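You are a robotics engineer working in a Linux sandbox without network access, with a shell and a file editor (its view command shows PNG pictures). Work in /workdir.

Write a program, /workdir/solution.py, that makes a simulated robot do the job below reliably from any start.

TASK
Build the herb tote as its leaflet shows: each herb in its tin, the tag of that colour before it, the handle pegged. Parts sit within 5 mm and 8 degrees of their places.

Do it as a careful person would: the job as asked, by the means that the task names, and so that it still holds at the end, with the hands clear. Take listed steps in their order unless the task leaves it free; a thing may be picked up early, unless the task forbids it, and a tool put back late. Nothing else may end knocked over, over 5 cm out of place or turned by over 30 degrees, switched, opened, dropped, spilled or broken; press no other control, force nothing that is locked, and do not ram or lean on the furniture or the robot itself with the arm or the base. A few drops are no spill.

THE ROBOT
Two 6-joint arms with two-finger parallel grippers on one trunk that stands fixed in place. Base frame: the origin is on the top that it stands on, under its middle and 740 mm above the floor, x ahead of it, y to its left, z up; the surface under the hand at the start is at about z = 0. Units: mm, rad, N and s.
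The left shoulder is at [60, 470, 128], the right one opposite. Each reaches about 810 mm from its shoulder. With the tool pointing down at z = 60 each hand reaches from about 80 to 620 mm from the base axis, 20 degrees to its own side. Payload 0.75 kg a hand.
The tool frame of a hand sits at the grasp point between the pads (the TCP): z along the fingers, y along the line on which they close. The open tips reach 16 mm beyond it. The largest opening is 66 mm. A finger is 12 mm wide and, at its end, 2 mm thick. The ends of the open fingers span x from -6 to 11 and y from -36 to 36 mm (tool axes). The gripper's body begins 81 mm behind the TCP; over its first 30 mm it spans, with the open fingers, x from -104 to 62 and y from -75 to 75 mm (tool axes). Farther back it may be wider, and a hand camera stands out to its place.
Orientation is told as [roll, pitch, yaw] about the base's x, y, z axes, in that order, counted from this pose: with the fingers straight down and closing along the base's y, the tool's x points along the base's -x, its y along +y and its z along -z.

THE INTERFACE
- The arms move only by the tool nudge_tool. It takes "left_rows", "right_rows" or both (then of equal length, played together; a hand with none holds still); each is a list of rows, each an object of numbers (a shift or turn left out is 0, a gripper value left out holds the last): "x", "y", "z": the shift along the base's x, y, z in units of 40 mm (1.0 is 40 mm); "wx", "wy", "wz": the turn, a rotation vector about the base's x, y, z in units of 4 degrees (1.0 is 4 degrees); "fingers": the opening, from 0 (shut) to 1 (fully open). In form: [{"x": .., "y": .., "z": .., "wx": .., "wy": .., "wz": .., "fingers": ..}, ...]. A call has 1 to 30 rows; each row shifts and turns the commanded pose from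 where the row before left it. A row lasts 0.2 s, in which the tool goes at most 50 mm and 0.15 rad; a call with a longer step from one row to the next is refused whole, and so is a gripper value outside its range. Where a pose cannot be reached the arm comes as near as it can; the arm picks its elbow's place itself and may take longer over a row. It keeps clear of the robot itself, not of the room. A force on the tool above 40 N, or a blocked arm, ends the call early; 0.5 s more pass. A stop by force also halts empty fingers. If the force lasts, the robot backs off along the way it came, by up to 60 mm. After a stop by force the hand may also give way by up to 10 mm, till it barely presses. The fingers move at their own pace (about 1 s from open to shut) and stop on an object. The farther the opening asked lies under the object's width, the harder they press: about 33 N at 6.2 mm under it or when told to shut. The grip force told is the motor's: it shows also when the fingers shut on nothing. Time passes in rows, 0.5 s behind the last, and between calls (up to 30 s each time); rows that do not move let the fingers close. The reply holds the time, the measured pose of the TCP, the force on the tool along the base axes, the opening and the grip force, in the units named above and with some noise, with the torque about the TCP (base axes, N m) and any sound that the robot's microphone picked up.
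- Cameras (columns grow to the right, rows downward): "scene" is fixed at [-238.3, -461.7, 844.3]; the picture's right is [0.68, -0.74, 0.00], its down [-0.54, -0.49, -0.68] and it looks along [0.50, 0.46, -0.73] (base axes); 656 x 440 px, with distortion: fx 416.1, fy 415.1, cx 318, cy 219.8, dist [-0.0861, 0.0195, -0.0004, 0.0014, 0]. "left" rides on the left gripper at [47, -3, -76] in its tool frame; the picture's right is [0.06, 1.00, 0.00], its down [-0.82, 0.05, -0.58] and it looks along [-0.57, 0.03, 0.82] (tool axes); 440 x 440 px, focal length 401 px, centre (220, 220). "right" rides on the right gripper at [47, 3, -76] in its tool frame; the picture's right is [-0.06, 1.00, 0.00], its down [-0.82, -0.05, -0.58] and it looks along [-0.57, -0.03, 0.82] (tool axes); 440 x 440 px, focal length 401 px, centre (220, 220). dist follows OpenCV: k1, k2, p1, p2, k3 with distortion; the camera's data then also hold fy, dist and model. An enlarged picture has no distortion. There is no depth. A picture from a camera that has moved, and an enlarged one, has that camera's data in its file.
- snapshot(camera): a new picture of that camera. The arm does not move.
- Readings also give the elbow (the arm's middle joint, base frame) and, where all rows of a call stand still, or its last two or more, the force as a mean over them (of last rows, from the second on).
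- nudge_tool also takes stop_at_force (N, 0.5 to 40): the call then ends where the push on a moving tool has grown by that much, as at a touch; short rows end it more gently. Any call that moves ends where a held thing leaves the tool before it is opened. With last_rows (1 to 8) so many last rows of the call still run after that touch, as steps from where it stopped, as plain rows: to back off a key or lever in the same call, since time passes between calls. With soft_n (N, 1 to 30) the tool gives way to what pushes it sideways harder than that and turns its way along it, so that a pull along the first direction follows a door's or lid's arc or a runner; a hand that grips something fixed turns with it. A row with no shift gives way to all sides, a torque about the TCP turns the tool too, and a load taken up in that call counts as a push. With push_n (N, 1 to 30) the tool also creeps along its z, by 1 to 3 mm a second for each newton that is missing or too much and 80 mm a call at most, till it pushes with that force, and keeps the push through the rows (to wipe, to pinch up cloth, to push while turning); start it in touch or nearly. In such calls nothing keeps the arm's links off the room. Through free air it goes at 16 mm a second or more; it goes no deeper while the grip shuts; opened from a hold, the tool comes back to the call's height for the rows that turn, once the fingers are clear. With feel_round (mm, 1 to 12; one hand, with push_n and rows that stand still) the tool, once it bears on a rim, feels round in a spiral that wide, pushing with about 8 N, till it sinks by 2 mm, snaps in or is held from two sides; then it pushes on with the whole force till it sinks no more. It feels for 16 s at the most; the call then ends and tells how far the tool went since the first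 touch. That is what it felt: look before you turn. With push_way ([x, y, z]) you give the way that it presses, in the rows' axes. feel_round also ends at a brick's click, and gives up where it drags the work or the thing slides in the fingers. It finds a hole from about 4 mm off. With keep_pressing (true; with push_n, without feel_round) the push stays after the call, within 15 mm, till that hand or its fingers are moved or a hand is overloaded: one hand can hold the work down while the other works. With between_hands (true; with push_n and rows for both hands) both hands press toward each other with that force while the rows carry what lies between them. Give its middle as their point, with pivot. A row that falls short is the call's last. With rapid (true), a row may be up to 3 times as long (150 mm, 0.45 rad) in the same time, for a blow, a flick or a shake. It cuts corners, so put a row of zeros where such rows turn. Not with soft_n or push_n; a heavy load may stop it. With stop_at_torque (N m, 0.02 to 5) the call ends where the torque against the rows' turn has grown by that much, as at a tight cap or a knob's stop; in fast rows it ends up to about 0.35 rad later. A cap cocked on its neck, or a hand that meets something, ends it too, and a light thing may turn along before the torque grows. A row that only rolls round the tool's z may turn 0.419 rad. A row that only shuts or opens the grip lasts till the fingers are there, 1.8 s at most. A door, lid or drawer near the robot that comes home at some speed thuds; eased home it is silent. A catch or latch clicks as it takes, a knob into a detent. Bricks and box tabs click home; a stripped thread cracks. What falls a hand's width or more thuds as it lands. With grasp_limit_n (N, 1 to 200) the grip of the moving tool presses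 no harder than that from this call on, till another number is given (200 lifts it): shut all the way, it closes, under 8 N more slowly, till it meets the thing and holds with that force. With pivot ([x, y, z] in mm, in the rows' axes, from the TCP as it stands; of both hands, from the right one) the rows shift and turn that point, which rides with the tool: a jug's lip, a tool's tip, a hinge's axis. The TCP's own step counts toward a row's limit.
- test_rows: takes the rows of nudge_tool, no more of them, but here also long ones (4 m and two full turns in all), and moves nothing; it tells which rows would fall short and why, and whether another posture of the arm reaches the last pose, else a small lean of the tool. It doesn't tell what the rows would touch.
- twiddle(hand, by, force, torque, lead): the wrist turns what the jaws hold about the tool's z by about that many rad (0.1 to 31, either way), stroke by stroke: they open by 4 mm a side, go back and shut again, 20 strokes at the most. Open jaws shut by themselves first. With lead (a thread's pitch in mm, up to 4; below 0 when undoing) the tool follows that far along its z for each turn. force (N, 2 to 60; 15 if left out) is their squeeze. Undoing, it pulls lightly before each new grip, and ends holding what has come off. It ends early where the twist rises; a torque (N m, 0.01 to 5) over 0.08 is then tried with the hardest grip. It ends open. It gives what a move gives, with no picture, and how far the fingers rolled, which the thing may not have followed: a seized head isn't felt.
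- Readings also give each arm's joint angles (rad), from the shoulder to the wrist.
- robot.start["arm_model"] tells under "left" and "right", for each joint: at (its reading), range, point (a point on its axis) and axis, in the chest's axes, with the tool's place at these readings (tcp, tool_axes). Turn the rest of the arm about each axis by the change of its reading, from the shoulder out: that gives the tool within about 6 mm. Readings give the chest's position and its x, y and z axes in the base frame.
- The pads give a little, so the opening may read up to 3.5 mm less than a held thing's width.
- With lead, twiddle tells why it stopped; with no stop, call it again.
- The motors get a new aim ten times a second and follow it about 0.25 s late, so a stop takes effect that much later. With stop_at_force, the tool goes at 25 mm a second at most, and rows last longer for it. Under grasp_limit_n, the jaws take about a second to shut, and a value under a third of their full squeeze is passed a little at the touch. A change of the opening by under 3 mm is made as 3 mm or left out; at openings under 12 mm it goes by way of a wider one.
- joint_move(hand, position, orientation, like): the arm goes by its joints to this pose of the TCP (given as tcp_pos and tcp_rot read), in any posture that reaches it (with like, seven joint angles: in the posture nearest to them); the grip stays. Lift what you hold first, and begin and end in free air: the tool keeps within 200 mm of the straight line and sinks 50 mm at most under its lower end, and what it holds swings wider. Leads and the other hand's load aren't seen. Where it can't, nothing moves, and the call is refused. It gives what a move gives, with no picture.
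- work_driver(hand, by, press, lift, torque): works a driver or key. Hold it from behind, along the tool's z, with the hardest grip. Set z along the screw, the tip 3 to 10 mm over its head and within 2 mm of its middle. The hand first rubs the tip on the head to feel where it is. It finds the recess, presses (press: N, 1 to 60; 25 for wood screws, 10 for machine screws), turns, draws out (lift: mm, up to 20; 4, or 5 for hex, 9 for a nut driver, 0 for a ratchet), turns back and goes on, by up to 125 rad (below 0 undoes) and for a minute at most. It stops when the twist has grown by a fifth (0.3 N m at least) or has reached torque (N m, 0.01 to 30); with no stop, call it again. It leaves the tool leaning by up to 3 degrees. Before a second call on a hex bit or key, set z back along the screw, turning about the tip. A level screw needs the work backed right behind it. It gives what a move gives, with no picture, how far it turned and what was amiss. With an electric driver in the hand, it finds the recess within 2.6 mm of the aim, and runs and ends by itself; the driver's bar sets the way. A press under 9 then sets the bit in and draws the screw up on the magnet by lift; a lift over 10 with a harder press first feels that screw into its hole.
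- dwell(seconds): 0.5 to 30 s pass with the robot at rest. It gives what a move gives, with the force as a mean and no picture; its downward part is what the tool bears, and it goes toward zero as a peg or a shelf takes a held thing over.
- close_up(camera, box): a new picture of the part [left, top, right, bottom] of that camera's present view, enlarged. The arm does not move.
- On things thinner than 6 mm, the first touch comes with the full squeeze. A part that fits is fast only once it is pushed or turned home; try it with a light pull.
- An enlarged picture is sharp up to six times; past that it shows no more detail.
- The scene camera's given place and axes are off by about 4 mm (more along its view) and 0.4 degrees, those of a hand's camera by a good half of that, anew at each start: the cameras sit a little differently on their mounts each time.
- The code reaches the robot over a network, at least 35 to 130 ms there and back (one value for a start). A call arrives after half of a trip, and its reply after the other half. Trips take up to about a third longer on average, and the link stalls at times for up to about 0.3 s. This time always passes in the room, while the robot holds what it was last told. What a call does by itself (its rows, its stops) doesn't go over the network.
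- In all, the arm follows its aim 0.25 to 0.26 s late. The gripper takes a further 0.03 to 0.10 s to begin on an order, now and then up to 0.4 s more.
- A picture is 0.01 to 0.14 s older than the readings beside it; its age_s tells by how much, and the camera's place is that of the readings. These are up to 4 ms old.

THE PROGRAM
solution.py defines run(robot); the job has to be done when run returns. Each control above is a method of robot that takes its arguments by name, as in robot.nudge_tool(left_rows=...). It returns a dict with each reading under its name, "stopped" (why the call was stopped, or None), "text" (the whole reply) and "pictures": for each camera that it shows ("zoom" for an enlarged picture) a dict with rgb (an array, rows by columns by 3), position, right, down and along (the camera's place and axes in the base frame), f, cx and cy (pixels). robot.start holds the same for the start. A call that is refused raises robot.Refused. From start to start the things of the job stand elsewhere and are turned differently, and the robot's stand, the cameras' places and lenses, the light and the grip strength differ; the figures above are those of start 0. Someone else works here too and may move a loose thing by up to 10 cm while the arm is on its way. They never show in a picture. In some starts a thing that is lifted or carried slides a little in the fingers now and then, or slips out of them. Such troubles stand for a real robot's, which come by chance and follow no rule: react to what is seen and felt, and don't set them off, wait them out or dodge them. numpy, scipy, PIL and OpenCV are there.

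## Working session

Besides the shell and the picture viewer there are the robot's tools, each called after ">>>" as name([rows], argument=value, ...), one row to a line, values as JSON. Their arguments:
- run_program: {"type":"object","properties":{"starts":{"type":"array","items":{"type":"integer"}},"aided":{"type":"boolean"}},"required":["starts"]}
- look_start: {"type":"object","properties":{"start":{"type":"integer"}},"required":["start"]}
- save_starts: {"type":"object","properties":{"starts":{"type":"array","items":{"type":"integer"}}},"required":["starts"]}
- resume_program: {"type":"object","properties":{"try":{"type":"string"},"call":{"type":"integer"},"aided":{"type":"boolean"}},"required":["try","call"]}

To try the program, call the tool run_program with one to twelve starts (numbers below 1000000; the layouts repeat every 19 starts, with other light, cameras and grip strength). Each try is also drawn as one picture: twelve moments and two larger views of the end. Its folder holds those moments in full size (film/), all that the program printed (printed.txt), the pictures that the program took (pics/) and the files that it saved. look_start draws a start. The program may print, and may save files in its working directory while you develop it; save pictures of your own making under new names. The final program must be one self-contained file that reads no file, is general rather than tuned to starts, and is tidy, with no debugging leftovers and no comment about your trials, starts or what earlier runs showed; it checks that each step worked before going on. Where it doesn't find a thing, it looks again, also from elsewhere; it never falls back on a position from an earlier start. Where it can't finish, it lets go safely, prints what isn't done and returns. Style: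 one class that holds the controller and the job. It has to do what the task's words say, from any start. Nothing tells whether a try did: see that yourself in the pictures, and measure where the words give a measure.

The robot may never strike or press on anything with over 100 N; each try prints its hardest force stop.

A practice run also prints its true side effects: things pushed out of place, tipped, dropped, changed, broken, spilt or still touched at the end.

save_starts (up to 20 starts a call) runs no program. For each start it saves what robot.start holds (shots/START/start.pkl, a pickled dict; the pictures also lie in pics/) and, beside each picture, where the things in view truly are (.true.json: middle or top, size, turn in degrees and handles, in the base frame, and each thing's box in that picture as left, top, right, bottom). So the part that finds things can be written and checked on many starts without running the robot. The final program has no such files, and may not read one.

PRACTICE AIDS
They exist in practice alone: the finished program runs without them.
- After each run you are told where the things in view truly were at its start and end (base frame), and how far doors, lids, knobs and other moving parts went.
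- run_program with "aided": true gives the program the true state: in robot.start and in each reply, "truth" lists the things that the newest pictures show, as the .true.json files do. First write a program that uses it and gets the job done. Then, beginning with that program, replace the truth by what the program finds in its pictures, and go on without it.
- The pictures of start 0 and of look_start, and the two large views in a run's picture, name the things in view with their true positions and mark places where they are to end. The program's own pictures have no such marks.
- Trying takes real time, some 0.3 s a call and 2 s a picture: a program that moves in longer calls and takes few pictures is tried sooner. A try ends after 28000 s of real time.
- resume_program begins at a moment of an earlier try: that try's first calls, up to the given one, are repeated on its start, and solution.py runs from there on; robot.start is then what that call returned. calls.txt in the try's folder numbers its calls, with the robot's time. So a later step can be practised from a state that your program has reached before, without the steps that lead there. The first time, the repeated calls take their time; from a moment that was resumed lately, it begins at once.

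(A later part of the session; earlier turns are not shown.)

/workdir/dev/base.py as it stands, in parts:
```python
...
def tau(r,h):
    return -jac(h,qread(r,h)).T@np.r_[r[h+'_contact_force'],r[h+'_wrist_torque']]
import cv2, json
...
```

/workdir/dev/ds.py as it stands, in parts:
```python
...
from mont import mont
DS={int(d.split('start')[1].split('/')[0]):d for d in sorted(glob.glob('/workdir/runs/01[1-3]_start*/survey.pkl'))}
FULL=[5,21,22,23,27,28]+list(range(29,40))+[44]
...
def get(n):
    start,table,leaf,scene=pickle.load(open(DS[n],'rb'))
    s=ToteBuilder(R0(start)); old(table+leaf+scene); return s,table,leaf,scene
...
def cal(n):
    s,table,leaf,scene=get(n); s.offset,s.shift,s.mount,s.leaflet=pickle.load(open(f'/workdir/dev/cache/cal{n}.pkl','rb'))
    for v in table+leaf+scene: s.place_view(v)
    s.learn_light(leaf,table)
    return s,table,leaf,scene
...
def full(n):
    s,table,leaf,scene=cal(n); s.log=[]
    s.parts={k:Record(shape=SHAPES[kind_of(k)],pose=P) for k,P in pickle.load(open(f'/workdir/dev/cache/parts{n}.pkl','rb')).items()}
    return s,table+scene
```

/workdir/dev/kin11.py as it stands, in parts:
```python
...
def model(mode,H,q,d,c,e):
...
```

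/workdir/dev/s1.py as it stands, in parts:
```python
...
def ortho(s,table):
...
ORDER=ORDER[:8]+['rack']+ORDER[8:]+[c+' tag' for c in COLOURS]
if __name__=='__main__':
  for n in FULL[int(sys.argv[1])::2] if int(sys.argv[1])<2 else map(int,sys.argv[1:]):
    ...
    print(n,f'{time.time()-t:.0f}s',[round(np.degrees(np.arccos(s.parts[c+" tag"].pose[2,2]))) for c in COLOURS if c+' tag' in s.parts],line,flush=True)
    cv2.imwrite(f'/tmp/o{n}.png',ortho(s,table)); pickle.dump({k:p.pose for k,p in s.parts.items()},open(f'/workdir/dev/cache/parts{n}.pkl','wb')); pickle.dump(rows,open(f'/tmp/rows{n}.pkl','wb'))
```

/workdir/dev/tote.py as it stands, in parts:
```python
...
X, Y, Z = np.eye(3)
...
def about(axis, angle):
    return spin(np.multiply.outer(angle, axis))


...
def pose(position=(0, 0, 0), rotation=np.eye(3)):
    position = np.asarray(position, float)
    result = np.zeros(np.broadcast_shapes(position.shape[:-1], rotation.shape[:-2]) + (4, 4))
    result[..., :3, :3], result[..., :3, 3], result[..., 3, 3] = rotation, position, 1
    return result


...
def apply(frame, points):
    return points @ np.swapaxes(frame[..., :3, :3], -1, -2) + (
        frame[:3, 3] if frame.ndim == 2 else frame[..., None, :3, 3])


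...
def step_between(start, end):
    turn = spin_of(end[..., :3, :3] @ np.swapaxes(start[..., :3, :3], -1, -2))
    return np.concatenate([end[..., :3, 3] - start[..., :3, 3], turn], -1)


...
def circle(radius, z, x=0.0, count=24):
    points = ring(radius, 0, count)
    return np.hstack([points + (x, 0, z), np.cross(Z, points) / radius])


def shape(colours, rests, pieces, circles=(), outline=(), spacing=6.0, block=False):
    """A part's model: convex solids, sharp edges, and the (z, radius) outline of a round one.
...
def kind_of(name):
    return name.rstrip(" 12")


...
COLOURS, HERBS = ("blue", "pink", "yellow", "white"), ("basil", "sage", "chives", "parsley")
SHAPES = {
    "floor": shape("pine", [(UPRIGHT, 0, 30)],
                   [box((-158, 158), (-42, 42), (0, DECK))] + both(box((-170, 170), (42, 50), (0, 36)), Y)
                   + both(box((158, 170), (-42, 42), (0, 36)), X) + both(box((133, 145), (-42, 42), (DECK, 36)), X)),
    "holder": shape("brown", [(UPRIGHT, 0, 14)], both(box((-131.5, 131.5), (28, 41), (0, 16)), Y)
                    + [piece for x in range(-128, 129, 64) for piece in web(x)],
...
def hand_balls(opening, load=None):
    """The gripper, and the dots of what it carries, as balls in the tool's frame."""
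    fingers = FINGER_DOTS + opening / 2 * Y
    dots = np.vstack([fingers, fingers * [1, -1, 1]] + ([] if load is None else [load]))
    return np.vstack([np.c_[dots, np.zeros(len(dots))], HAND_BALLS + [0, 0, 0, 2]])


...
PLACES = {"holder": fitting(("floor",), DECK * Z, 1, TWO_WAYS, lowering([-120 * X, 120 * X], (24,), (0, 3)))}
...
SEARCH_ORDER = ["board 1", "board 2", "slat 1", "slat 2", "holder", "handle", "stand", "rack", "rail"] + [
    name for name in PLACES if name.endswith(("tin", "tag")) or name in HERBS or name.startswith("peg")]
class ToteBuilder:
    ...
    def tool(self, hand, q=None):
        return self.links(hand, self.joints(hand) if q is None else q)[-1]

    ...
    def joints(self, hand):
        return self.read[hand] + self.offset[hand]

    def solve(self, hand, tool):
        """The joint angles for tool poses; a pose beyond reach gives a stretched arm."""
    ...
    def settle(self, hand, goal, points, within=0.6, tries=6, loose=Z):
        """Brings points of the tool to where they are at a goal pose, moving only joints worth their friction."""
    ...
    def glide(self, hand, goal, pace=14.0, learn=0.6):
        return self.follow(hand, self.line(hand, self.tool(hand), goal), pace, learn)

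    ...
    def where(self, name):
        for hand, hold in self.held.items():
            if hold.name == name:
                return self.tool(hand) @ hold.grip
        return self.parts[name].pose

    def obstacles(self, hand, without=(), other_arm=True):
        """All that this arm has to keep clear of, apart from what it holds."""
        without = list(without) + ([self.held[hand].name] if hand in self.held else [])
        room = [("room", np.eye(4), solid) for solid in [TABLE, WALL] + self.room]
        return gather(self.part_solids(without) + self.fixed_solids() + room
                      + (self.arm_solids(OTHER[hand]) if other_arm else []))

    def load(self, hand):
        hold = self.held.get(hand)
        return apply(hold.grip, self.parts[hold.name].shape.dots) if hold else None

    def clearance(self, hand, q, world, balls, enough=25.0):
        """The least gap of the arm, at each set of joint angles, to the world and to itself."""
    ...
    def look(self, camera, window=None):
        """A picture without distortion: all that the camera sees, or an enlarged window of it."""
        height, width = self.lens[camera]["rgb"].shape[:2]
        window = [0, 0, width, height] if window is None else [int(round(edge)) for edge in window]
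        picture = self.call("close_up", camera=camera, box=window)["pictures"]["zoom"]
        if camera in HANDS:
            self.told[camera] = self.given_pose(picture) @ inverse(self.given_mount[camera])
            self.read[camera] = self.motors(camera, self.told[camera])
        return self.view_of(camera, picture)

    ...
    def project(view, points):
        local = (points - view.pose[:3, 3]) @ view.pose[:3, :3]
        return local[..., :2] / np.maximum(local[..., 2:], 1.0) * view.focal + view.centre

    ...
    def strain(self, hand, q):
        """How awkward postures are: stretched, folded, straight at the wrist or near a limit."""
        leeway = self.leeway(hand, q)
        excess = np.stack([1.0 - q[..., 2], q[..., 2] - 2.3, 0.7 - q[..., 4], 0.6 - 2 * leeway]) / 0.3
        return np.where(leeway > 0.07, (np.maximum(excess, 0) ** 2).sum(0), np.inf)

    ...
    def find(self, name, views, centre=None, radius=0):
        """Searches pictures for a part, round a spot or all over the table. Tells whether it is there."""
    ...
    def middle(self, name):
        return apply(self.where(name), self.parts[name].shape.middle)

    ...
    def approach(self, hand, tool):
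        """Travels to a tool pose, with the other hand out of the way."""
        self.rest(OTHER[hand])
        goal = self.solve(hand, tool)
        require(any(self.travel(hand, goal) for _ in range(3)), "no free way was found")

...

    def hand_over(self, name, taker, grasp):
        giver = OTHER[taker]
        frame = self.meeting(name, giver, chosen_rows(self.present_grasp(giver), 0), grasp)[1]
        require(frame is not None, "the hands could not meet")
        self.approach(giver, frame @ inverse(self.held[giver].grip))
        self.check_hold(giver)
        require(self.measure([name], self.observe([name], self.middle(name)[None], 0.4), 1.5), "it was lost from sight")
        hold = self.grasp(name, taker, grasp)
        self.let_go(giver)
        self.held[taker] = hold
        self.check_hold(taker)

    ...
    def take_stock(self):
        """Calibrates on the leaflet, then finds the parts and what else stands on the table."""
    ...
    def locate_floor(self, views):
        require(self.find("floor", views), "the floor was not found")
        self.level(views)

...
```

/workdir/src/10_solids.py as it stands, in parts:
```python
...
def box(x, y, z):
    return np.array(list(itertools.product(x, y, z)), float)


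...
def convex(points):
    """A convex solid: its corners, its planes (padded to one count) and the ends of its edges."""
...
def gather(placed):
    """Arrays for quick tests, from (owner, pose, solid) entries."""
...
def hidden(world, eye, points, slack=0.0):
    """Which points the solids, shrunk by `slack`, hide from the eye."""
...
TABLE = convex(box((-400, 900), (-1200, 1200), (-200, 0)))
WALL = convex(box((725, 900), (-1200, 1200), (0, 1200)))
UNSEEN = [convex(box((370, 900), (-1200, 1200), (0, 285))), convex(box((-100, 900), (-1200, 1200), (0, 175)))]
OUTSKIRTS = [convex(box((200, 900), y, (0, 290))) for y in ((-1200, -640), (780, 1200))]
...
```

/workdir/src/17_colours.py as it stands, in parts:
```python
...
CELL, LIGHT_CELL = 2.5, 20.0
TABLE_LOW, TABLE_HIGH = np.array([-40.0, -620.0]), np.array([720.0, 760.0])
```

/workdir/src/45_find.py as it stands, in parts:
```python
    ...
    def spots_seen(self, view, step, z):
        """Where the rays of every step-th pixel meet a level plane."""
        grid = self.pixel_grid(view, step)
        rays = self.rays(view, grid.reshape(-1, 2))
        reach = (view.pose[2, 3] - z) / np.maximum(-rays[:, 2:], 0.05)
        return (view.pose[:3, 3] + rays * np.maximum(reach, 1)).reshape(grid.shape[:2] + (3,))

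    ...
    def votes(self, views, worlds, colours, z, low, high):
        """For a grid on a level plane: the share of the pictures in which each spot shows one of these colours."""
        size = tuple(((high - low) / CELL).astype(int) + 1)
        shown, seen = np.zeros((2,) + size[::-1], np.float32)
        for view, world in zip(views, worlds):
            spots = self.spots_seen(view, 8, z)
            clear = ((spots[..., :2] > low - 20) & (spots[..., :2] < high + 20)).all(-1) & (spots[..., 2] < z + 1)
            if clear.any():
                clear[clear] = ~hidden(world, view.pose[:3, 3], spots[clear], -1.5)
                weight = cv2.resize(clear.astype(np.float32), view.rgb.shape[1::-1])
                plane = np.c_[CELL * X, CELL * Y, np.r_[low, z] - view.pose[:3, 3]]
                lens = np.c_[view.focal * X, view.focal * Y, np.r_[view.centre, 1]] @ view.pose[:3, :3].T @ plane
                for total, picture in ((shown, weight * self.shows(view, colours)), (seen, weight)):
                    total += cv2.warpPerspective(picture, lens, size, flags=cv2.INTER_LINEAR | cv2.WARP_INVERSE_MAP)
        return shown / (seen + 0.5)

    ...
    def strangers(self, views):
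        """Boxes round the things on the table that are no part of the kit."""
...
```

```bash
cd /workdir && python3 - <<'E'
def sub(f,a,b,n=1):
    s=open(f).read(); assert a in s,(f,a); open(f,'w').write(s.replace(a,b) if n==0 else s.replace(a,b,n))
F='src/45_find.py'
sub(F,"""        shown, seen = np.zeros((2,) + size[::-1], np.float32)
""","""        shown, seen = np.zeros((2,) + size[::-1], np.float32)
        backdrop = gather([("room", np.eye(4), solid) for solid in (self.leaflet, WALL)])
""")
sub(F,"""                clear[clear] = ~hidden(world, view.pose[:3, 3], spots[clear], -1.5)
""","""                clear[clear] = ~(hidden(world, view.pose[:3, 3], spots[clear], -1.5)
                                 | hidden(backdrop, view.pose[:3, 3], self.spots_seen(view, 8, 0)[clear], -4))
""")
sub('src/10_solids.py',"WALL = convex(box((725, 900)","WALL = convex(box((700, 900)")
sub('src/17_colours.py',"np.array([720.0, 760.0])","np.array([690.0, 760.0])")
E
python3 dev/build.py; cd dev; cat > s2.py <<'E'
from ds import *
from s1 import ortho
def stock(n):
    s,table,leaf,scene=cal(n); V=table+scene; t=time.time(); miss=[]
    s.locate_floor(V)
    for name in SEARCH_ORDER:
        carried = {"stand": "board", "rack": "slat"}.get(name)
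        spots = [s.middle(other) for other in s.parts if kind_of(other) == carried]
        if not s.find(name, V, np.mean(spots, 0) if spots else None, 50): miss.append(name)
    s.room=[s.leaflet]+OUTSKIRTS; B=s.strangers(V); s.room+=B
    im=ortho(s,table)
    for b in B: cv2.polylines(im,[cv2.convexHull(np.int32(np.c_[760-b.corners[:,1],730-b.corners[:,0]]/1.5))],True,(0,0,255),2)
    cv2.imwrite(f'/tmp/o{n}.png',im)
    old=pickle.load(open(f'/workdir/dev/cache/parts{n}.pkl','rb'))
    far=[k for k in s.parts if k in old and min(np.linalg.norm(s.middle(k)-apply(P,s.parts[k].shape.middle)) for j,P in old.items() if kind_of(j)==kind_of(k))>7]
    pickle.dump((s.parts,s.room),open(f'/workdir/dev/cache/stock{n}.pkl','wb'))
    print(n,round(time.time()-t),'missing',miss,'differ',far,[b.corners.mean(0)[:2].round().astype(int).tolist() for b in B if -450<b.corners[:,1].mean()<640],flush=True)
if __name__=='__main__':
  for n in FULL[int(sys.argv[1])::2] if int(sys.argv[1])<2 else map(int,sys.argv[1:]): stock(n)
E
export OMP_NUM_THREADS=1; python3 s2.py 0 > /tmp/a.txt 2>&1 & python3 s2.py 1; wait; cat /tmp/a.txt
```

```text
21 30 missing [] differ [] [[589, 616]]
23 29 missing [] differ [] []
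28 32 missing [] differ ['handle'] [[501, -388]]
30 31 missing [] differ [] []
32 28 missing [] differ [] []
34 25 missing [] differ ['yellow tag'] []
36 27 missing [] differ [] [[646, 569], [576, 581], [631, 636]]
38 32 missing ['white tin'] differ [] []
44 30 missing [] differ [] []
5 31 missing [] differ [] []
22 27 missing [] differ [] [[578, 584], [578, 609]]
27 31 missing [] differ [] []
29 29 missing [] differ [] [[661, 546]]
31 29 missing [] differ [] []
33 27 missing [] differ [] []
35 29 missing [] differ [] [[505, -385]]
37 30 missing [] differ [] []
39 26 missing [] differ [] [[-31, -114]]
```

```bash
cd /workdir && cat > dev/build.py <<'E'
import glob,sys
src=''.join(open(f).read() for f in sorted(glob.glob('/workdir/src/*.py')))
open('/workdir/dev/tote.py','w').write(src)
if len(sys.argv)>1:
    extra='' if sys.argv[1]=='final' else open('/workdir/dev/harness.py').read()+open(f'/workdir/dev/scripts/{sys.argv[1]}.py').read().replace('ARGS',repr(sys.argv[2:]))
    open('/workdir/solution.py','w').write(src+extra)
E
mkdir -p dev/scripts; cat > dev/harness.py <<'E'


# ==================================================================== development harness
import os, pickle, time, traceback
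np.set_printoptions(precision=1, suppress=True, linewidth=250)
START = int(os.getcwd().split('start')[-1].split('_')[0]) if 'start' in os.getcwd() else -1


def fmt(v):
    if isinstance(v, (float, np.floating)): return f'{v:.2f}'
    if isinstance(v, np.ndarray): return str(v[:3, 3]) if v.shape == (4, 4) else str(v) if v.size <= 6 else f'<{v.shape}>'
    if isinstance(v, Record): return ''
    if isinstance(v, (list, tuple)): return ','.join(v) if v and all(isinstance(x, str) for x in v) else f'#{len(v)}'
    return str(v)


class Dev(ToteBuilder):
    calls, depth, shots, truth, pictures = 0, 0, 0, None, True

    def say(s, *a):
        with open('log.txt', 'a') as f: print(f'{s.calls:4d} {time.process_time():4.0f} ' + ' ' * s.depth, *a, file=f)

    def call(s, name, **k):
        r = super().call(name, **k); s.calls += 1; s.reply = r
        if r.get('truth'): s.truth = r['truth']
        odd = [l for l in r['text'].split('\n') if l.strip() and not l.startswith(('left_', 'right_', 'chest', 'time'))]
        if name != 'close_up' and (r.get('stopped') or odd): s.say('!!', name, r.get('stopped'), ' | '.join(odd)[:300])
        return r

    def keep(s, label):
        pickle.dump({k: v for k, v in vars(s).items() if k not in ('robot', 'reply')}, open(f'ck_{label.replace(" ", "_")}.pkl', 'wb')); s.say('CHECKPOINT', label, s.calls)

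    @classmethod
    def load_from(cls, robot, path):
        s = object.__new__(cls); vars(s).update(pickle.load(open(path, 'rb'))); s.robot = robot; s.depth = 0
        for n, p in s.parts.items(): p.shape = SHAPES[kind_of(n)]
        return s

    def fit(s, bodies, views, worlds=None):
        before = [b.pose for b in bodies]
        r = super().fit(bodies, views, worlds)
        if worlds is None and hasattr(s, 'stocked'):
            s.shots += 1
            s.say(f'fit#{s.shots}', ''.join(v.camera[0] for v in views), ' '.join(
                f'[{b.name} s{b.support:.2f} n{b.seen} d{step_between(p @ pose(b.model.middle), b.pose @ pose(b.model.middle)) * np.repeat([1, 57.3], 3)}]' for b, p in zip(bodies, before)))
            if r and s.pictures:
                ims = []
                for k, v in enumerate(r.views):
                    sc = 440 / v.rgb.shape[0]; im = cv2.resize(v.rgb[..., ::-1], None, fx=sc, fy=sc); m = r.marks.view == k
                    pts = np.zeros((0, 3)); 
                    for p, a in zip((s.project(v, r.marks.points[m]) + .5) * sc, r.agreement[m]): cv2.circle(im, (int(p[0]), int(p[1])), 1, (0, 255, 0) if a > .3 else (0, 0, 255), -1)
                    ims.append(im)
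                os.makedirs('dbg', exist_ok=True); cv2.imwrite(f'dbg/{s.shots:03d}.jpg', np.hstack(ims), [1, 85])
        return r

    def set_fingers(s, hand, opening, **k):
        super().set_fingers(hand, opening, **k); s.say('fingers', hand, round(opening, 1), '->', s.width[hand], s.reply[hand + '_finger_force'])

    def advance(s, hand, goal, back, scrub):
        r = super().advance(hand, goal, back, scrub)
        s.say(f'advance scrub{scrub} got {r:.1f} err', step_between(goal, s.tool(hand)) * np.repeat([1, 57.3], 3), 'F', np.array(s.reply[hand + '_contact_force']), 'w', s.width[hand]); return r

    def plan(s, name, goal):
        c = super().plan(name, goal)
        s.say('plan', name, c and (round(float(c.cost), 1), [f"{h} w{g.width:.0f} at{apply(g.tool, np.array([2.5, 0, 11])).round()} z{g.tool[:3, 2]}" for h, g in c.steps])); return c

    def travel(s, hand, q):
        ok = super().travel(hand, q)
        if not ok: s.say('travel failed', hand, np.round(q, 2).tolist(), 'clear', s.clearance(hand, np.array([s.joints(hand), q]), s.obstacles(hand), hand_balls(s.width[hand], s.load(hand))))
        return ok


def traced(name, short=False):
    def method(s, *a, **k):
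        if not short: s.say('>', name, *map(fmt, a))
        s.depth += 1
        try: r = getattr(super(Dev, s), name)(*a, **k)
        finally: s.depth -= 1
        if short: s.say(name, *map(fmt, a[:1]), '=', fmt(r) if not isinstance(r, tuple) else ' '.join(map(fmt, r)))
        elif r is not None and not isinstance(r, Record): s.say('<', name, fmt(r))
        return r
    setattr(Dev, name, method)


for name_ in ('locate', 'pick', 'hand_over', 'put', 'insert', 'let_go', 'is_home'): traced(name_)
for name_ in ('settle', 'misfit', 'find'): traced(name_, True)


def begin(robot, args):
    if args and args[0].endswith('.pkl'): return Dev.load_from(robot, '/workdir/runs/' + args[0])
    s = Dev(robot); s.take_stock(); s.stocked = True; s.keep('stock'); return s


def attempt(s, f, *a):
    try: f(*a); return True
    except RuntimeError as e: s.say('TROUBLE', e); print(*a, e)
    except Exception: s.say(traceback.format_exc()); print(traceback.format_exc()[-500:])
E
cat > dev/scripts/a.py <<'E'


def foliage(s):
    for name in HERBS:
        h = 'right'; top = s.parts[name].shape.size[2]; P = s.where(name); best = None
        for yaw in np.radians(np.arange(0, 360, 15)):
            T = lambda z: pose(P[:3, 3] + z * Z, about(Z, yaw) @ np.diag([-1., 1, -1])) @ pose(-2.5 * X)
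            q = s.solve(h, np.array([T(top + 40), T(80)])); c = s.strain(h, q).max() - s.clearance(h, q, s.obstacles(h, [name]), hand_balls(66)).min() / 3
            if best is None or c < best[0]: best = c, yaw
        if best[0] > 0: continue
        yaw = best[1]; s.approach(h, T(top + 40)); row = []
        for tip in np.arange(top - 4, 66, -9.):
            s.glide(h, T(tip + 17)); s.settle(h, T(tip + 17), 12 * Z[None], 1, 3); s.set_fingers(h, 0, grasp_limit_n=6); s.call('dwell', seconds=1.5)
            row.append((round(s.tool(h)[2, 3] - 17), s.width[h]))
            s.set_fingers(h, 66)
        print(name, row); s.glide(h, T(top + 50))


def run(robot):
    s = begin(robot, ARGS)
    if START == 21: return attempt(s, foliage, s)
    for name in list(PLACES)[:11]:
        if not attempt(s, s.install, name): break
        s.keep(name)
E
python3 dev/build.py a && python3 -c "import solution"
```

```text
(no output)
```

>>> run_program(starts=[21,22,27,32])

```text
start 21: the program ran to its end; ended at 658 s after 280 calls; force stops 2, the hardest at 45 N; side effects: none; picture: runs/018_start21/film.png
truly, at the start (base frame, mm): pine tote floor middle [284.0, 0.0, 18.0], turned -90.0 degrees; four-hole tin holder middle [183.0, 273.0, 8.0], turned -180.0 degrees; green end board middle [469.0, 410.0, 115.0], turned -90.0 degrees; pine slat middle [397.0, -18.0, 22.0], turned -88.0 degrees; pink herb tag middle [583.0, 461.0, 9.0], turned -97.0 degrees; green end board middle [469.0, 345.0, 115.0], turned -90.0 degrees; pine slat middle [437.0, -17.0, 22.0], turned -88.0 degrees; chive plug middle [521.0, -257.0, 74.0], turned 26.0 degrees; basil plug middle [399.0, -301.0, 63.0], turned 112.0 degrees; blue herb tin middle [255.0, -416.0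, 40.0], turned -52.0 degrees; tote handle middle [477.0, -15.0, 26.0], turned -88.0 degrees; blue herb tag middle [232.0, 388.0, 9.0], turned -51.0 degrees; red wooden peg middle [490.0, 203.0, 20.0], turned 35.0 degrees; purple sage plug middle [82.0, -110.0, 66.0], turned -125.0 degrees; red wooden peg middle [360.0, 142.0, 20.0], turned 36.0 degrees; yellow herb tin middle [137.0, 64.0, 40.0], turned 42.0 degrees
truly, at the end (base frame, mm): pine tote floor middle [284.0, 0.0, 18.0], turned -90.0 degrees; four-hole tin holder middle [183.0, 273.0, 8.0], turned -180.0 degrees; green end board middle [469.0, 410.0, 115.0], turned -90.0 degrees; pine slat middle [397.0, -18.0, 22.0], turned -88.0 degrees; pink herb tag middle [583.0, 461.0, 9.0], turned -97.0 degrees; green end board middle [469.0, 345.0, 115.0], turned -90.0 degrees; pine slat middle [437.0, -17.0, 22.0], turned -88.0 degrees; chive plug middle [521.0, -256.0, 74.0], turned 25.0 degrees; basil plug middle [400.0, -298.0, 63.0], turned 121.0 degrees; blue herb tin middle [255.0, -416.0, 40.0], turned -52.0 degrees; tote handle middle [477.0, -15.0, 26.0], turned -88.0 degrees; blue herb tag middle [232.0, 388.0, 9.0], turned -51.0 degrees; red wooden peg middle [490.0, 203.0, 20.0], turned 35.0 degrees; purple sage plug middle [82.0, -110.0, 66.0], turned -126.0 degrees; red wooden peg middle [360.0, 142.0, 20.0], turned 36.0 degrees; yellow herb tin middle [137.0, 64.0, 40.0], turned 42.0 degrees
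basil [(129, 0.0), (113, 43.2), (104, 45.9), (94, 45.9), (90, 45.9), (78, 45.9), (69, 43.2)]
sage [(125, 29.2), (117, 38.8), (108, 45.2), (99, 44.9), (91, 44.9), (81, 45.2), (72, 44.9)]
chives [(144, 27.2), (138, 32.3), (131, 38.4), (116, 41.5), (113, 41.8), (99, 41.5), (94, 41.5), (81, 41.5), (71, 43.5)]
parsley [(120, 0.0), (121, 5.1), (124, 0.0), (95, 47.9), (87, 47.6), (75, 47.9)]

start 22: the program ran to its end; ended at 1065 s after 518 calls; force stops 0; side effects: ht tin3 is still touched; picture: runs/018_start22/film.png
truly, at the start (base frame, mm): pine tote floor middle [233.0, 4.0, 18.0], turned 65.0 degrees; four-hole tin holder middle [248.0, 367.0, 8.0], turned 89.0 degrees; green end board middle [468.0, 402.0, 115.0], turned -92.0 degrees; pine slat middle [404.0, 3.0, 22.0], turned -92.0 degrees; pink herb tag middle [300.0, 200.0, 8.0], turned -175.0 degrees; green end board middle [466.0, 337.0, 115.0], turned -92.0 degrees; pine slat middle [444.0, 2.0, 22.0], turned -92.0 degrees; chive plug middle [538.0, -368.0, 74.0], turned 31.0 degrees; basil plug middle [192.0, -357.0, 63.0], turned 90.0 degrees; blue herb tin middle [385.0, -231.0, 40.0], turned 151.0 degrees; tote handle middle [484.0, 1.0, 26.0], turned -92.0 degrees; blue herb tag middle [165.0, 291.0, 9.0], turned -10.0 degrees; red wooden peg middle [679.0, 323.0, 20.0], turned -57.0 degrees; purple sage plug middle [520.0, -273.0, 66.0], turned -87.0 degrees; red wooden peg middle [668.0, 260.0, 20.0], turned 108.0 degrees; yellow herb tin middle [315.0, -497.0, 40.0], turned -106.0 degrees
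truly, at the end (base frame, mm): pine tote floor middle [233.0, 4.0, 18.0], turned 65.0 degrees; four-hole tin holder middle [234.0, 4.0, 22.0], turned -115.0 degrees; green end board middle [170.0, -134.0, 124.0], turned -115.0 degrees; pine slat middle [404.0, 3.0, 22.0], turned -92.0 degrees; green end board middle [297.0, 142.0, 124.0], turned -115.0 degrees; pine slat middle [444.0, 2.0, 22.0], turned -92.0 degrees; chive plug middle [538.0, -368.0, 74.0], turned 31.0 degrees; basil plug middle [192.0, -357.0, 63.0], turned 90.0 degrees; blue herb tin middle [275.0, 90.0, 54.0], turned -79.0 degrees; tote handle middle [484.0, 1.0, 26.0], turned -92.0 degrees; blue herb tag middle [165.0, 291.0, 9.0], turned -10.0 degrees; red wooden peg middle [679.0, 323.0, 20.0], turned -57.0 degrees; purple sage plug middle [520.0, -273.0, 66.0], turned -87.0 degrees; red wooden peg middle [668.0, 260.0, 20.0], turned 108.0 degrees; yellow herb tin middle [222.0, -25.0, 54.0], turned -55.0 degrees; pink herb tin middle [247.0, 34.0, 54.0], turned 8.0 degrees
white tin no free way was found

start 27: the program ran to its end; ended at 736 s after 321 calls; force stops 0; side effects: ht tin0 is still touched; picture: runs/018_start27/film.png
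truly, at the start (base frame, mm): pine tote floor middle [195.0, 14.0, 18.0], turned 122.0 degrees; four-hole tin holder middle [256.0, 340.0, 8.0], turned -91.0 degrees; green end board middle [469.0, 410.0, 115.0], turned -90.0 degrees; pine slat middle [364.0, -5.0, 22.0], turned -88.0 degrees; pink herb tag middle [584.0, 386.0, 9.0], turned -3.0 degrees; green end board middle [469.0, 345.0, 115.0], turned -90.0 degrees; pine slat middle [404.0, -4.0, 22.0], turned -88.0 degrees; chive plug middle [417.0, -391.0, 74.0], turned 101.0 degrees; basil plug middle [314.0, -507.0, 63.0], turned -39.0 degrees; blue herb tin middle [139.0, -316.0, 40.0], turned -23.0 degrees; tote handle middle [444.0, -2.0, 26.0], turned -88.0 degrees; blue herb tag middle [379.0, 504.0, 9.0], turned 75.0 degrees; red wooden peg middle [577.0, 239.0, 20.0], turned -52.0 degrees; purple sage plug middle [570.0, -305.0, 66.0], turned -160.0 degrees; red wooden peg middle [174.0, 248.0, 20.0], turned -63.0 degrees; yellow herb tin middle [257.0, -331.0, 40.0], turned -39.0 degrees
truly, at the end (base frame, mm): pine tote floor middle [195.0, 15.0, 18.0], turned 122.0 degrees; four-hole tin holder middle [196.0, 14.0, 22.0], turned 122.0 degrees; green end board middle [275.0, -113.0, 124.0], turned -58.0 degrees; pine slat middle [364.0, -5.0, 22.0], turned -88.0 degrees; pink herb tag middle [584.0, 386.0, 9.0], turned -3.0 degrees; green end board middle [114.0, 144.0, 124.0], turned 122.0 degrees; pine slat middle [404.0, -4.0, 22.0], turned -88.0 degrees; chive plug middle [417.0, -391.0, 74.0], turned 101.0 degrees; basil plug middle [314.0, -507.0, 63.0], turned -39.0 degrees; blue herb tin middle [138.0, -316.0, 79.0], turned -23.0 degrees; tote handle middle [444.0, -2.0, 26.0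], turned -88.0 degrees; blue herb tag middle [379.0, 504.0, 9.0], turned 75.0 degrees; red wooden peg middle [577.0, 239.0, 20.0], turned -52.0 degrees; purple sage plug middle [570.0, -305.0, 66.0], turned -160.0 degrees; yellow herb tin middle [257.0, -331.0, 40.0], turned -39.0 degrees; pink herb tin middle [185.0, -199.0, 40.0], turned -179.0 degrees
blue tin no free way was found

start 32: the program ran to its end; ended at 793 s after 374 calls; force stops 0; side effects: none; picture: runs/018_start32/film.png
truly, at the start (base frame, mm): pine tote floor middle [190.0, -6.0, 18.0], turned 89.0 degrees; four-hole tin holder middle [268.0, 328.0, 8.0], turned -89.0 degrees; green end board middle [494.0, 433.0, 115.0], turned -86.0 degrees; pine slat middle [402.0, 21.0, 22.0], turned -90.0 degrees; pink herb tag middle [166.0, 359.0, 9.0], turned 86.0 degrees; green end board middle [498.0, 368.0, 115.0], turned -86.0 degrees; pine slat middle [442.0, 21.0, 22.0], turned -90.0 degrees; chive plug middle [474.0, -441.0, 74.0], turned -74.0 degrees; basil plug middle [324.0, -489.0, 63.0], turned 52.0 degrees; blue herb tin middle [444.0, -256.0, 40.0], turned 89.0 degrees; tote handle middle [482.0, 21.0, 26.0], turned -90.0 degrees; blue herb tag middle [343.0, 518.0, 9.0], turned -51.0 degrees; red wooden peg middle [341.0, 94.0, 20.0], turned 7.0 degrees; purple sage plug middle [321.0, 14.0, 66.0], turned -127.0 degrees; red wooden peg middle [412.0, 496.0, 20.0], turned -163.0 degrees; yellow herb tin middle [522.0, -345.0, 40.0], turned 178.0 degrees
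truly, at the end (base frame, mm): pine tote floor middle [190.0, -7.0, 18.0], turned 89.0 degrees; four-hole tin holder middle [191.0, -6.0, 22.0], turned 89.0 degrees; green end board middle [187.0, -158.0, 124.0], turned -91.0 degrees; pine slat middle [402.0, 21.0, 22.0], turned -90.0 degrees; pink herb tag middle [166.0, 359.0, 9.0], turned 86.0 degrees; green end board middle [193.0, 145.0, 124.0], turned -91.0 degrees; pine slat middle [442.0, 21.0, 22.0], turned -90.0 degrees; chive plug middle [474.0, -441.0, 74.0], turned -74.0 degrees; basil plug middle [324.0, -489.0, 63.0], turned 52.0 degrees; blue herb tin middle [192.0, 91.0, 54.0], turned -136.0 degrees; tote handle middle [482.0, 21.0, 26.0], turned -90.0 degrees; blue herb tag middle [343.0, 518.0, 9.0], turned -51.0 degrees; red wooden peg middle [341.0, 94.0, 20.0], turned 7.0 degrees; purple sage plug middle [321.0, 14.0, 66.0], turned -127.0 degrees; red wooden peg middle [412.0, 496.0, 20.0], turned -163.0 degrees; yellow herb tin middle [522.0, -345.0, 40.0], turned 178.0 degrees
pink tin it has moved
```

```bash
cd /workdir/runs; grep -n '!!' 018_start21/log.txt | cut -c1-330 | head; tail -32 018_start21/log.txt | cut -c1-150; echo; sed -n '/CHECKPOINT stock/,/CHECKPOINT board 1/p' 018_start22/log.txt | cut -c1-250
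```

```text
1:   1    1  !! nudge_tool None left joints allow a turn about the tool's z of: [3.84, -2.094]
2:   2    1  !! nudge_tool None right joints allow a turn about the tool's z of: [1.92, -4.014]
3:   3    1  !! nudge_tool None left joints allow a turn about the tool's z of: [2.967, -2.967]
4:   4    1  !! nudge_tool None right joints allow a turn about the tool's z of: [2.793, -3.142]
5:   5    1  !! nudge_tool None right joints allow a turn about the tool's z of: [2.967, -2.967]
6:   6    1  !! nudge_tool None left joints allow a turn about the tool's z of: [4.014, -1.92]
7:   8    1  !! nudge_tool None left joints allow a turn about the tool's z of: [2.269, -3.84]
8:   9    1  !! nudge_tool None left joints allow a turn about the tool's z of: [2.094, -3.84]
9:  11    1  !! nudge_tool None left joints allow a turn about the tool's z of: [4.363, -1.571]
10:  13    1  !! nudge_tool None left joints allow a turn about the tool's z of: [5.76, -0.349]
 261   46   !! nudge_tool None right joints allow a turn about the tool's z of: [4.189, -1.92] | stops so far: 1, the hardest at 43 N
 262   46   !! nudge_tool stopped in row 2 (right hand): the force on the tool passed its limit at 45 N (the readings are from after the stop); the co
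 262   46  settle right = 10.74
 263   46  !! nudge_tool None right joints allow a turn about the tool's z of: [4.189, -1.92] | stops so far: 2, the hardest at 45 N
 263   46  fingers right 0 -> 0.0 0.0
 264   46  !! dwell None stops so far: 2, the hardest at 45 N
 265   46  !! nudge_tool None right joints allow a turn about the tool's z of: [4.189, -1.92] | stops so far: 2, the hardest at 45 N
 265   46  fingers right 66 -> 66.0 0.1
 266   46  !! nudge_tool None right joints allow a turn about the tool's z of: [4.189, -1.92] | stops so far: 2, the hardest at 45 N
 267   46   !! nudge_tool None right joints allow a turn about the tool's z of: [4.189, -1.92] | stops so far: 2, the hardest at 45 N
 268   46   !! nudge_tool None right joints allow a turn about the tool's z of: [4.189, -1.92] | stops so far: 2, the hardest at 45 N
 268   46  settle right = 0.52
 269   46  !! nudge_tool None right joints allow a turn about the tool's z of: [4.189, -1.92] | stops so far: 2, the hardest at 45 N
 269   46  fingers right 0 -> 47.9 4.0
 270   46  !! dwell None stops so far: 2, the hardest at 45 N
 271   46  !! nudge_tool None right joints allow a turn about the tool's z of: [4.189, -1.92] | stops so far: 2, the hardest at 45 N
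 271   46  fingers right 66 -> 66.0 0.1
 272   46  !! nudge_tool None right joints allow a turn about the tool's z of: [4.189, -1.92] | stops so far: 2, the hardest at 45 N
 272   46  settle right = 0.56
 273   46  !! nudge_tool None right joints allow a turn about the tool's z of: [4.189, -1.92] | stops so far: 2, the hardest at 45 N
 273   46  fingers right 0 -> 47.6 7.8
 274   46  !! dwell None stops so far: 2, the hardest at 45 N
 275   46  !! nudge_tool None right joints allow a turn about the tool's z of: [4.189, -1.92] | stops so far: 2, the hardest at 45 N
 275   46  fingers right 66 -> 65.6 0.0
 276   46  !! nudge_tool None right joints allow a turn about the tool's z of: [4.189, -1.92] | stops so far: 2, the hardest at 45 N
 276   46  settle right = 0.30
 277   46  !! nudge_tool None right joints allow a turn about the tool's z of: [4.189, -1.92] | stops so far: 2, the hardest at 45 N
 277   46  fingers right 0 -> 47.9 3.6
 278   46  !! dwell None stops so far: 2, the hardest at 45 N
 279   46  !! nudge_tool None right joints allow a turn about the tool's z of: [4.189, -1.92] | stops so far: 2, the hardest at 45 N
 279   46  fingers right 66 -> 66.0 0.0
 280   46  !! nudge_tool None right joints allow a turn about the tool's z of: [4.189, -1.92] | stops so far: 2, the hardest at 45 N

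 135   36  CHECKPOINT stock 135
 135   36  > locate holder
 137   36   !! nudge_tool None left joints allow a turn about the tool's z of: [0.698, -5.236]
 138   36   fit#1 sl [holder s0.79 n558 d[-0.2 -0.2 -0.3 -0.  -0.1  0. ]]
 138   36  plan holder (8.4, ['left w9 at[0. 0. 9.] z[ 0. -0. -1.]'])
 138   36  > pick holder left 
 139   36   !! nudge_tool None left joints allow a turn about the tool's z of: [0.698, -5.236]
 139   36   fingers left 24.8 -> 25.4 0.0
 140   36   !! nudge_tool None left joints allow a turn about the tool's z of: [3.316, -2.793]
 141   36   !! nudge_tool None left joints allow a turn about the tool's z of: [3.491, -2.443]
 141   36   settle left = 1.73
 142   36   fit#2 l [holder s0.76 n53 d[-0.2  0.5  0.3  0.1  0.1 -0.1]]
 143   36   !! nudge_tool None left joints allow a turn about the tool's z of: [3.491, -2.443]
 143   36   settle left = 0.59
 144   36   fit#3 l [holder s0.79 n34 d[ 0.5  0.2  0.  -0.   0.1  0.1]]
 144   36   settle left = 0.46
 145   36   !! nudge_tool None left joints allow a turn about the tool's z of: [3.491, -2.443]
 146   36    !! nudge_tool None left joints allow a turn about the tool's z of: [3.491, -2.443]
 146   36   settle left = 0.40
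 147   36   !! nudge_tool None left joints allow a turn about the tool's z of: [3.491, -2.443]
 147   36   fingers left 0 -> 7.3 33.3
 148   36   !! nudge_tool None left joints allow a turn about the tool's z of: [3.491, -2.443]
 148   36  > put holder left
 149   37   !! nudge_tool None left joints allow a turn about the tool's z of: [1.396, -4.538]
 150   37   !! nudge_tool None left joints allow a turn about the tool's z of: [0.698, -5.411]
 150   37   > insert holder left 
 151   37    !! nudge_tool None left joints allow a turn about the tool's z of: [0.698, -5.411]
 151   37    settle left = 0.43
 154   37    !! nudge_tool None right joints allow a turn about the tool's z of: [1.047, -4.887]
 155   37    !! nudge_tool None right joints allow a turn about the tool's z of: [0.873, -5.061]
 157   37    !! nudge_tool None right joints allow a turn about the tool's z of: [1.396, -4.538]
 158   37    !! nudge_tool None right joints allow a turn about the tool's z of: [1.396, -4.538]
 159   37    fit#4 slrr [holder s0.63 n597 d[ 0.2 -0.8  1.2 -0.1 -0.5  0.1]] [floor s0.69 n856 d[ 0.2  0.1 -0.6  0.2 -0.1  0.1]]
 160   37    !! nudge_tool None left joints allow a turn about the tool's z of: [0.698, -5.411]
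 161   37     !! nudge_tool None left joints allow a turn about the tool's z of: [0.698, -5.411]
 162   37     !! nudge_tool None left joints allow a turn about the tool's z of: [0.698, -5.411]
 163   37     !! nudge_tool None left joints allow a turn about the tool's z of: [0.698, -5.411]
 164   37     !! nudge_tool None left joints allow a turn about the tool's z of: [0.698, -5.411]
 165   37     !! nudge_tool None left joints allow a turn about the tool's z of: [0.698, -5.411]
 166   37     !! nudge_tool None left joints allow a turn about the tool's z of: [0.698, -5.411]
 167   37     !! nudge_tool None left joints allow a turn about the tool's z of: [0.698, -5.411]
 168   37     !! nudge_tool None left joints allow a turn about the tool's z of: [0.698, -5.411]
 168   37    settle left = 0.63
 169   37    !! nudge_tool None left joints allow a turn about the tool's z of: [0.698, -5.411]
 169   37    advance scrub0 got 8.7 err [-0.2 -0.  -0.7  0.1  0.2  0. ] F [ 1.4 -1.8  1.7] w 7.3
 172   38    fit#5 slr [holder s0.74 n317 d[ 0.1  0.2 -0.5  0.3  0.7 -0.1]] [floor s0.72 n526 d[ 0.2  0.1 -0.1 -0.1  0.  -0. ]]
 173   38    !! nudge_tool None left joints allow a turn about the tool's z of: [0.698, -5.411]
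 173   38    advance scrub0 got 9.5 err [ 1.4  0.8 -1.5  0.1  0.1  0.1] F [ 0.5 -1.8  2. ] w 7.3
 174   38    !! nudge_tool None left joints allow a turn about the tool's z of: [0.698, -5.411]
 174   38    advance scrub0 got 3.6 err [ 1.3  0.5  0.3 -0.   0.1  0.2] F [ 1.1 -2.6  7.9] w 7.3
 177   38    fit#6 slr [holder s0.77 n237 d[-0.  -0.   0.3 -0.1 -0.2 -0.1]] [floor s0.77 n579 d[-0.3  0.1 -0.2 -0.1 -0.1  0. ]]
 177   38   < insert True
 177   38   > let_go left
 178   38    !! nudge_tool None left joints allow a turn about the tool's z of: [0.698, -5.411]
 179   38    !! nudge_tool None left joints allow a turn about the tool's z of: [0.698, -5.411]
 179   38    fingers left 16.8 -> 17.3 0.0
 180   38    !! nudge_tool None left joints allow a turn about the tool's z of: [0.698, -5.411]
 180   38  > is_home holder
 183   39   travel failed left [-2.38, 0.27, 1.89, 0.9, 2.04, -0.22] clear [25. 25.]
 183   39   travel failed left [-2.2, 0.1, 1.57, 0.41, 1.74, -1.47] clear [25. 25.]
 184   40   !! nudge_tool None left joints allow a turn about the tool's z of: [2.793, -3.316]
 185   40   !! nudge_tool None left joints allow a turn about the tool's z of: [3.665, -2.269]
 186   40   !! nudge_tool None left joints allow a turn about the tool's z of: [3.665, -2.269]
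 186   40   fingers left 66.0 -> 65.6 0.0
 187   40   fit#7 slrl [holder s0.78 n364 d[-0.2 -0.9  1.7  0.4  0.3  0.1]] [floor s0.79 n793 d[ 0.9 -0.5 -0.5  0.  -0.1 -0.1]]
 187   40   misfit holder = 2.12 0.01
 187   40  < is_home True
 187   40  CHECKPOINT holder 187
 187   40  > locate board 1
 190   40   !! nudge_tool None left joints allow a turn about the tool's z of: [2.793, -3.316]
 191   40   !! nudge_tool None left joints allow a turn about the tool's z of: [1.92, -4.014]
 192   40   fit#8 srl [board 1 s0.56 n359 d[ 0.6  0.1  0.2  0.1 -0.1 -0.4]]
 192   40  plan board 1 (0.9, ['left w12 at[  0.  -4. 160.] z[ 0.  -0.6 -0.8]'])
 192   40  > pick board 1 left 
 193   40   !! nudge_tool None left joints allow a turn about the tool's z of: [1.92, -4.014]
 193   40   fingers left 28.0 -> 27.8 0.1
 194   40   !! nudge_tool None right joints allow a turn about the tool's z of: [2.443, -3.491]
 195   40   !! nudge_tool None right joints allow a turn about the tool's z of: [2.967, -3.142]
 196   40   !! nudge_tool None left joints allow a turn about the tool's z of: [3.142, -2.793]
 197   40   !! nudge_tool None left joints allow a turn about the tool's z of: [3.665, -2.269]
 197   40   settle left = 0.88
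 198   40   fit#9 l [board 1 s0.77 n33 d[-0.1  0.  -0.8 -0.  -0.  -0. ]]
 199   40   !! nudge_tool None left joints allow a turn about the tool's z of: [3.665, -2.269]
 199   40   settle left = 0.60
 200   40   fit#10 l [board 1 s0.82 n32 d[-0.1  0.1  0.1  0.  -0.  -0. ]]
 200   40   settle left = 0.57
 201   40   !! nudge_tool None left joints allow a turn about the tool's z of: [3.665, -2.269]
 201   40   settle left = 0.77
 202   40   !! nudge_tool None left joints allow a turn about the tool's z of: [3.665, -2.269]
 202   40   fingers left 0 -> 11.1 33.2
 203   40   !! nudge_tool None left joints allow a turn about the tool's z of: [3.665, -2.443]
 203   40  > put board 1 left
 204   40   !! nudge_tool None left joints allow a turn about the tool's z of: [3.84, -2.094]
 204   40   > insert board 1 left 
 205   41    !! nudge_tool None left joints allow a turn about the tool's z of: [4.014, -1.92]
 205   41    settle left = 0.88
 208   41    !! nudge_tool None right joints allow a turn about the tool's z of: [5.061, -0.873]
 209   41    !! nudge_tool None right joints allow a turn about the tool's z of: [5.411, -0.524]
 211   41    !! nudge_tool None right joints allow a turn about the tool's z of: [1.92, -4.014]
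 212   41    !! nudge_tool None right joints allow a turn about the tool's z of: [0.349, -5.585]
 214   41    !! nudge_tool None right joints allow a turn about the tool's z of: [2.967, -2.967]
 215   41    !! nudge_tool None right joints allow a turn about the tool's z of: [4.538, -1.396]
 216   41    fit#11 slrrr [board 1 s0.66 n708 d[-0.5 -0.1  1.1 -0.1  0.2  0.2]] [floor s0.76 n505 d[-0.4  0.5  0.4  0.  -0.1  0.2]]
 217   41    !! nudge_tool None left joints allow a turn about the tool's z of: [4.014, -1.92]
 218   41     !! nudge_tool None left joints allow a turn about the tool's z of: [4.014, -1.92]
 219   41     !! nudge_tool None left joints allow a turn about the tool's z of: [4.014, -1.92]
 220   41     !! nudge_tool None left joints allow a turn about the tool's z of: [4.014, -1.92]
 221   41     !! nudge_tool None left joints allow a turn about the tool's z of: [4.014, -1.92]
 222   41     !! nudge_tool None left joints allow a turn about the tool's z of: [4.014, -1.92]
 223   41     !! nudge_tool None left joints allow a turn about the tool's z of: [4.014, -1.92]
 224   41     !! nudge_tool None left joints allow a turn about the tool's z of: [4.014, -1.92]
 225   41     !! nudge_tool None left joints allow a turn about the tool's z of: [4.014, -1.92]
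 225   41    settle left = 1.43
 226   41    !! nudge_tool None left joints allow a turn about the tool's z of: [4.014, -1.92]
 226   41    advance scrub0 got 2.0 err [-1.  -1.9  6.  -0.6 -0.6 -0.6] F [-3.4  2.   9.1] w 11.1
 229   42    fit#12 slr [board 1 s0.68 n380 d[-0.   1.  -0.5  0.5  0.8 -0.1]] [floor s0.77 n178 d[-0.  -0.7  0.1  0.   0.  -0.1]]
 230   42    !! nudge_tool None left joints allow a turn about the tool's z of: [4.014, -1.92]
 230   42    advance scrub1.0 got 0.1 err [ 0.4 -1.9  7.9 -0.8 -0.8 -0.5] F [-2.4  5.2  4.7] w 11.1
 233   42    fit#13 slr [board 1 s0.67 n387 d[-0.8  0.6 -0.1  0.8  1.1  0.2]] [floor s0.77 n182 d[ 0.1 -0.2 -0.1 -0.   0.   0. ]]
 234   42    !! nudge_tool None left joints allow a turn about the tool's z of: [4.189, -1.92]
 234   42    advance scrub1.8 got 0.4 err [ 1.  -1.8  7.6 -0.7 -0.9 -0.3] F [-2.7  5.   4.7] w 11.1
 237   42    fit#14 slr [board 1 s0.67 n395 d[-1.   0.4  0.   0.6  1.3 -0. ]] [floor s0.77 n182 d[ 0.1 -0.2 -0.2 -0.  -0.  -0.1]]
 237   42   < insert False
 237   42   > insert board 1 left 
 238   42    !! nudge_tool None left joints allow a turn about the tool's z of: [4.014, -1.92]
 239   42     !! nudge_tool None left joints allow a turn about the tool's z of: [4.014, -1.92]
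 239   42    settle left = 0.68
 243   42    !! nudge_tool None right joints allow a turn about the tool's z of: [2.618, -3.316]
 244   42    !! nudge_tool None right joints allow a turn about the tool's z of: [1.222, -4.712]
 246   42    !! nudge_tool None right joints allow a turn about the tool's z of: [3.142, -2.793]
 247   42    !! nudge_tool None right joints allow a turn about the tool's z of: [5.236, -0.698]
 248   42    !! nudge_tool None right joints allow a turn about the tool's z of: [5.411, -0.524]
 250   42    !! nudge_tool None right joints allow a turn about the tool's z of: [2.967, -2.967]
 251   42    !! nudge_tool None right joints allow a turn about the tool's z of: [2.094, -3.84]
 252   43    fit#15 slrrrr [board 1 s0.54 n876 d[-1.   0.2 -1.  -0.   0.1 -0.3]] [floor s0.76 n714 d[-0.   1.2  0.6  0.1 -0.1 -0. ]]
 253   43    !! nudge_tool None left joints allow a turn about the tool's z of: [4.189, -1.92]
 254   43     !! nudge_tool None left joints allow a turn about the tool's z of: [4.189, -1.92]
 255   43     !! nudge_tool None left joints allow a turn about the tool's z of: [4.189, -1.92]
 256   43     !! nudge_tool None left joints allow a turn about the tool's z of: [4.189, -1.92]
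 257   43     !! nudge_tool None left joints allow a turn about the tool's z of: [4.189, -1.92]
 258   43     !! nudge_tool None left joints allow a turn about the tool's z of: [4.189, -1.92]
 259   43     !! nudge_tool None left joints allow a turn about the tool's z of: [4.189, -1.92]
 260   43     !! nudge_tool None left joints allow a turn about the tool's z of: [4.189, -1.92]
 261   43     !! nudge_tool None left joints allow a turn about the tool's z of: [4.189, -1.92]
 261   43    settle left = 1.05
 262   43    !! nudge_tool None left joints allow a turn about the tool's z of: [4.189, -1.92]
 262   43    advance scrub0 got 5.8 err [ 1.1 -0.2  2.2 -0.1 -0.1  0.1] F [-1.8  0.   5.4] w 11.1
 263   43    !! nudge_tool None left joints allow a turn about the tool's z of: [4.189, -1.745]
 263   43    advance scrub0 got 0.4 err [ 0.8 -1.5  4.5 -0.1 -0.7 -0.5] F [-1.5 -1.5  8.3] w 11.1
 266   43    fit#16 slr [board 1 s0.63 n372 d[-0.4  0.3  1.3  0.5  0.9  0.2]] [floor s0.75 n301 d[ 0.1 -0.1 -0.7 -0.  -0.  -0.1]]
 267   43    !! nudge_tool None left joints allow a turn about the tool's z of: [4.189, -1.745]
 267   43    advance scrub1.0 got 6.2 err [ 0.9  0.1  0.4  0.2  0.  -0.1] F [ 2.2 -5.2 -0.5] w 11.1
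 270   43    fit#17 slr [board 1 s0.62 n366 d[-0.1 -0.2  0.4 -0.1  0.4  0.1]] [floor s0.77 n302 d[ 0.2  0.1  0.1 -0.  -0.  -0.1]]
 271   43    !! nudge_tool None left joints allow a turn about the tool's z of: [4.189, -1.745]
 271   43    advance scrub0 got 6.1 err [ 0.2 -0.2  1.9 -0.  -0.1 -0.1] F [ 0.3 -1.   2.7] w 11.1
 272   43    !! nudge_tool None left joints allow a turn about the tool's z of: [4.189, -1.745]
 272   43    advance scrub0 got 7.2 err [ 0.3 -0.7  0.8  0.1 -0.1 -0.1] F [-0.6  1.3  2.2] w 11.1
 273   43    !! nudge_tool None left joints allow a turn about the tool's z of: [4.189, -1.745]
 273   43    advance scrub0 got 1.0 err [ 1.2 -1.1  3.4  0.1 -0.4 -0. ] F [-1.9 -0.1  5.5] w 11.1
 276   44    fit#18 slr [board 1 s0.64 n352 d[-0.5  0.2 -0.1  0.2  0.6 -0.2]] [floor s0.76 n296 d[ 0.2 -0.1  0.1  0.  -0.  -0. ]]
 276   44   < insert True
 276   44   > let_go left
 277   44    !! nudge_tool None left joints allow a turn about the tool's z of: [4.189, -1.745]
 278   44    !! nudge_tool None left joints allow a turn about the tool's z of: [4.189, -1.745]
 278   44    fingers left 20.0 -> 20.0 0.0
 279   44    !! nudge_tool None left joints allow a turn about the tool's z of: [4.189, -1.745]
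 279   44  > is_home board 1
 283   44   !! nudge_tool None left joints allow a turn about the tool's z of: [2.793, -3.142]
 284   44   !! nudge_tool None left joints allow a turn about the tool's z of: [2.793, -3.142]
 284   44   fingers left 66.0 -> 65.6 0.1
 286   44   !! nudge_tool None left joints allow a turn about the tool's z of: [2.094, -4.014]
 287   44   fit#19 slrll [board 1 s0.61 n777 d[-0.1  0.4 -0.4 -0.3  0.1 -0.4]] [floor s0.77 n658 d[-0.1 -0.4 -0.2 -0.1 -0.   0.1]]
 287   44   misfit board 1 = 2.44 0.01
 287   44  < is_home True
 287   44  CHECKPOINT board 1 287
```

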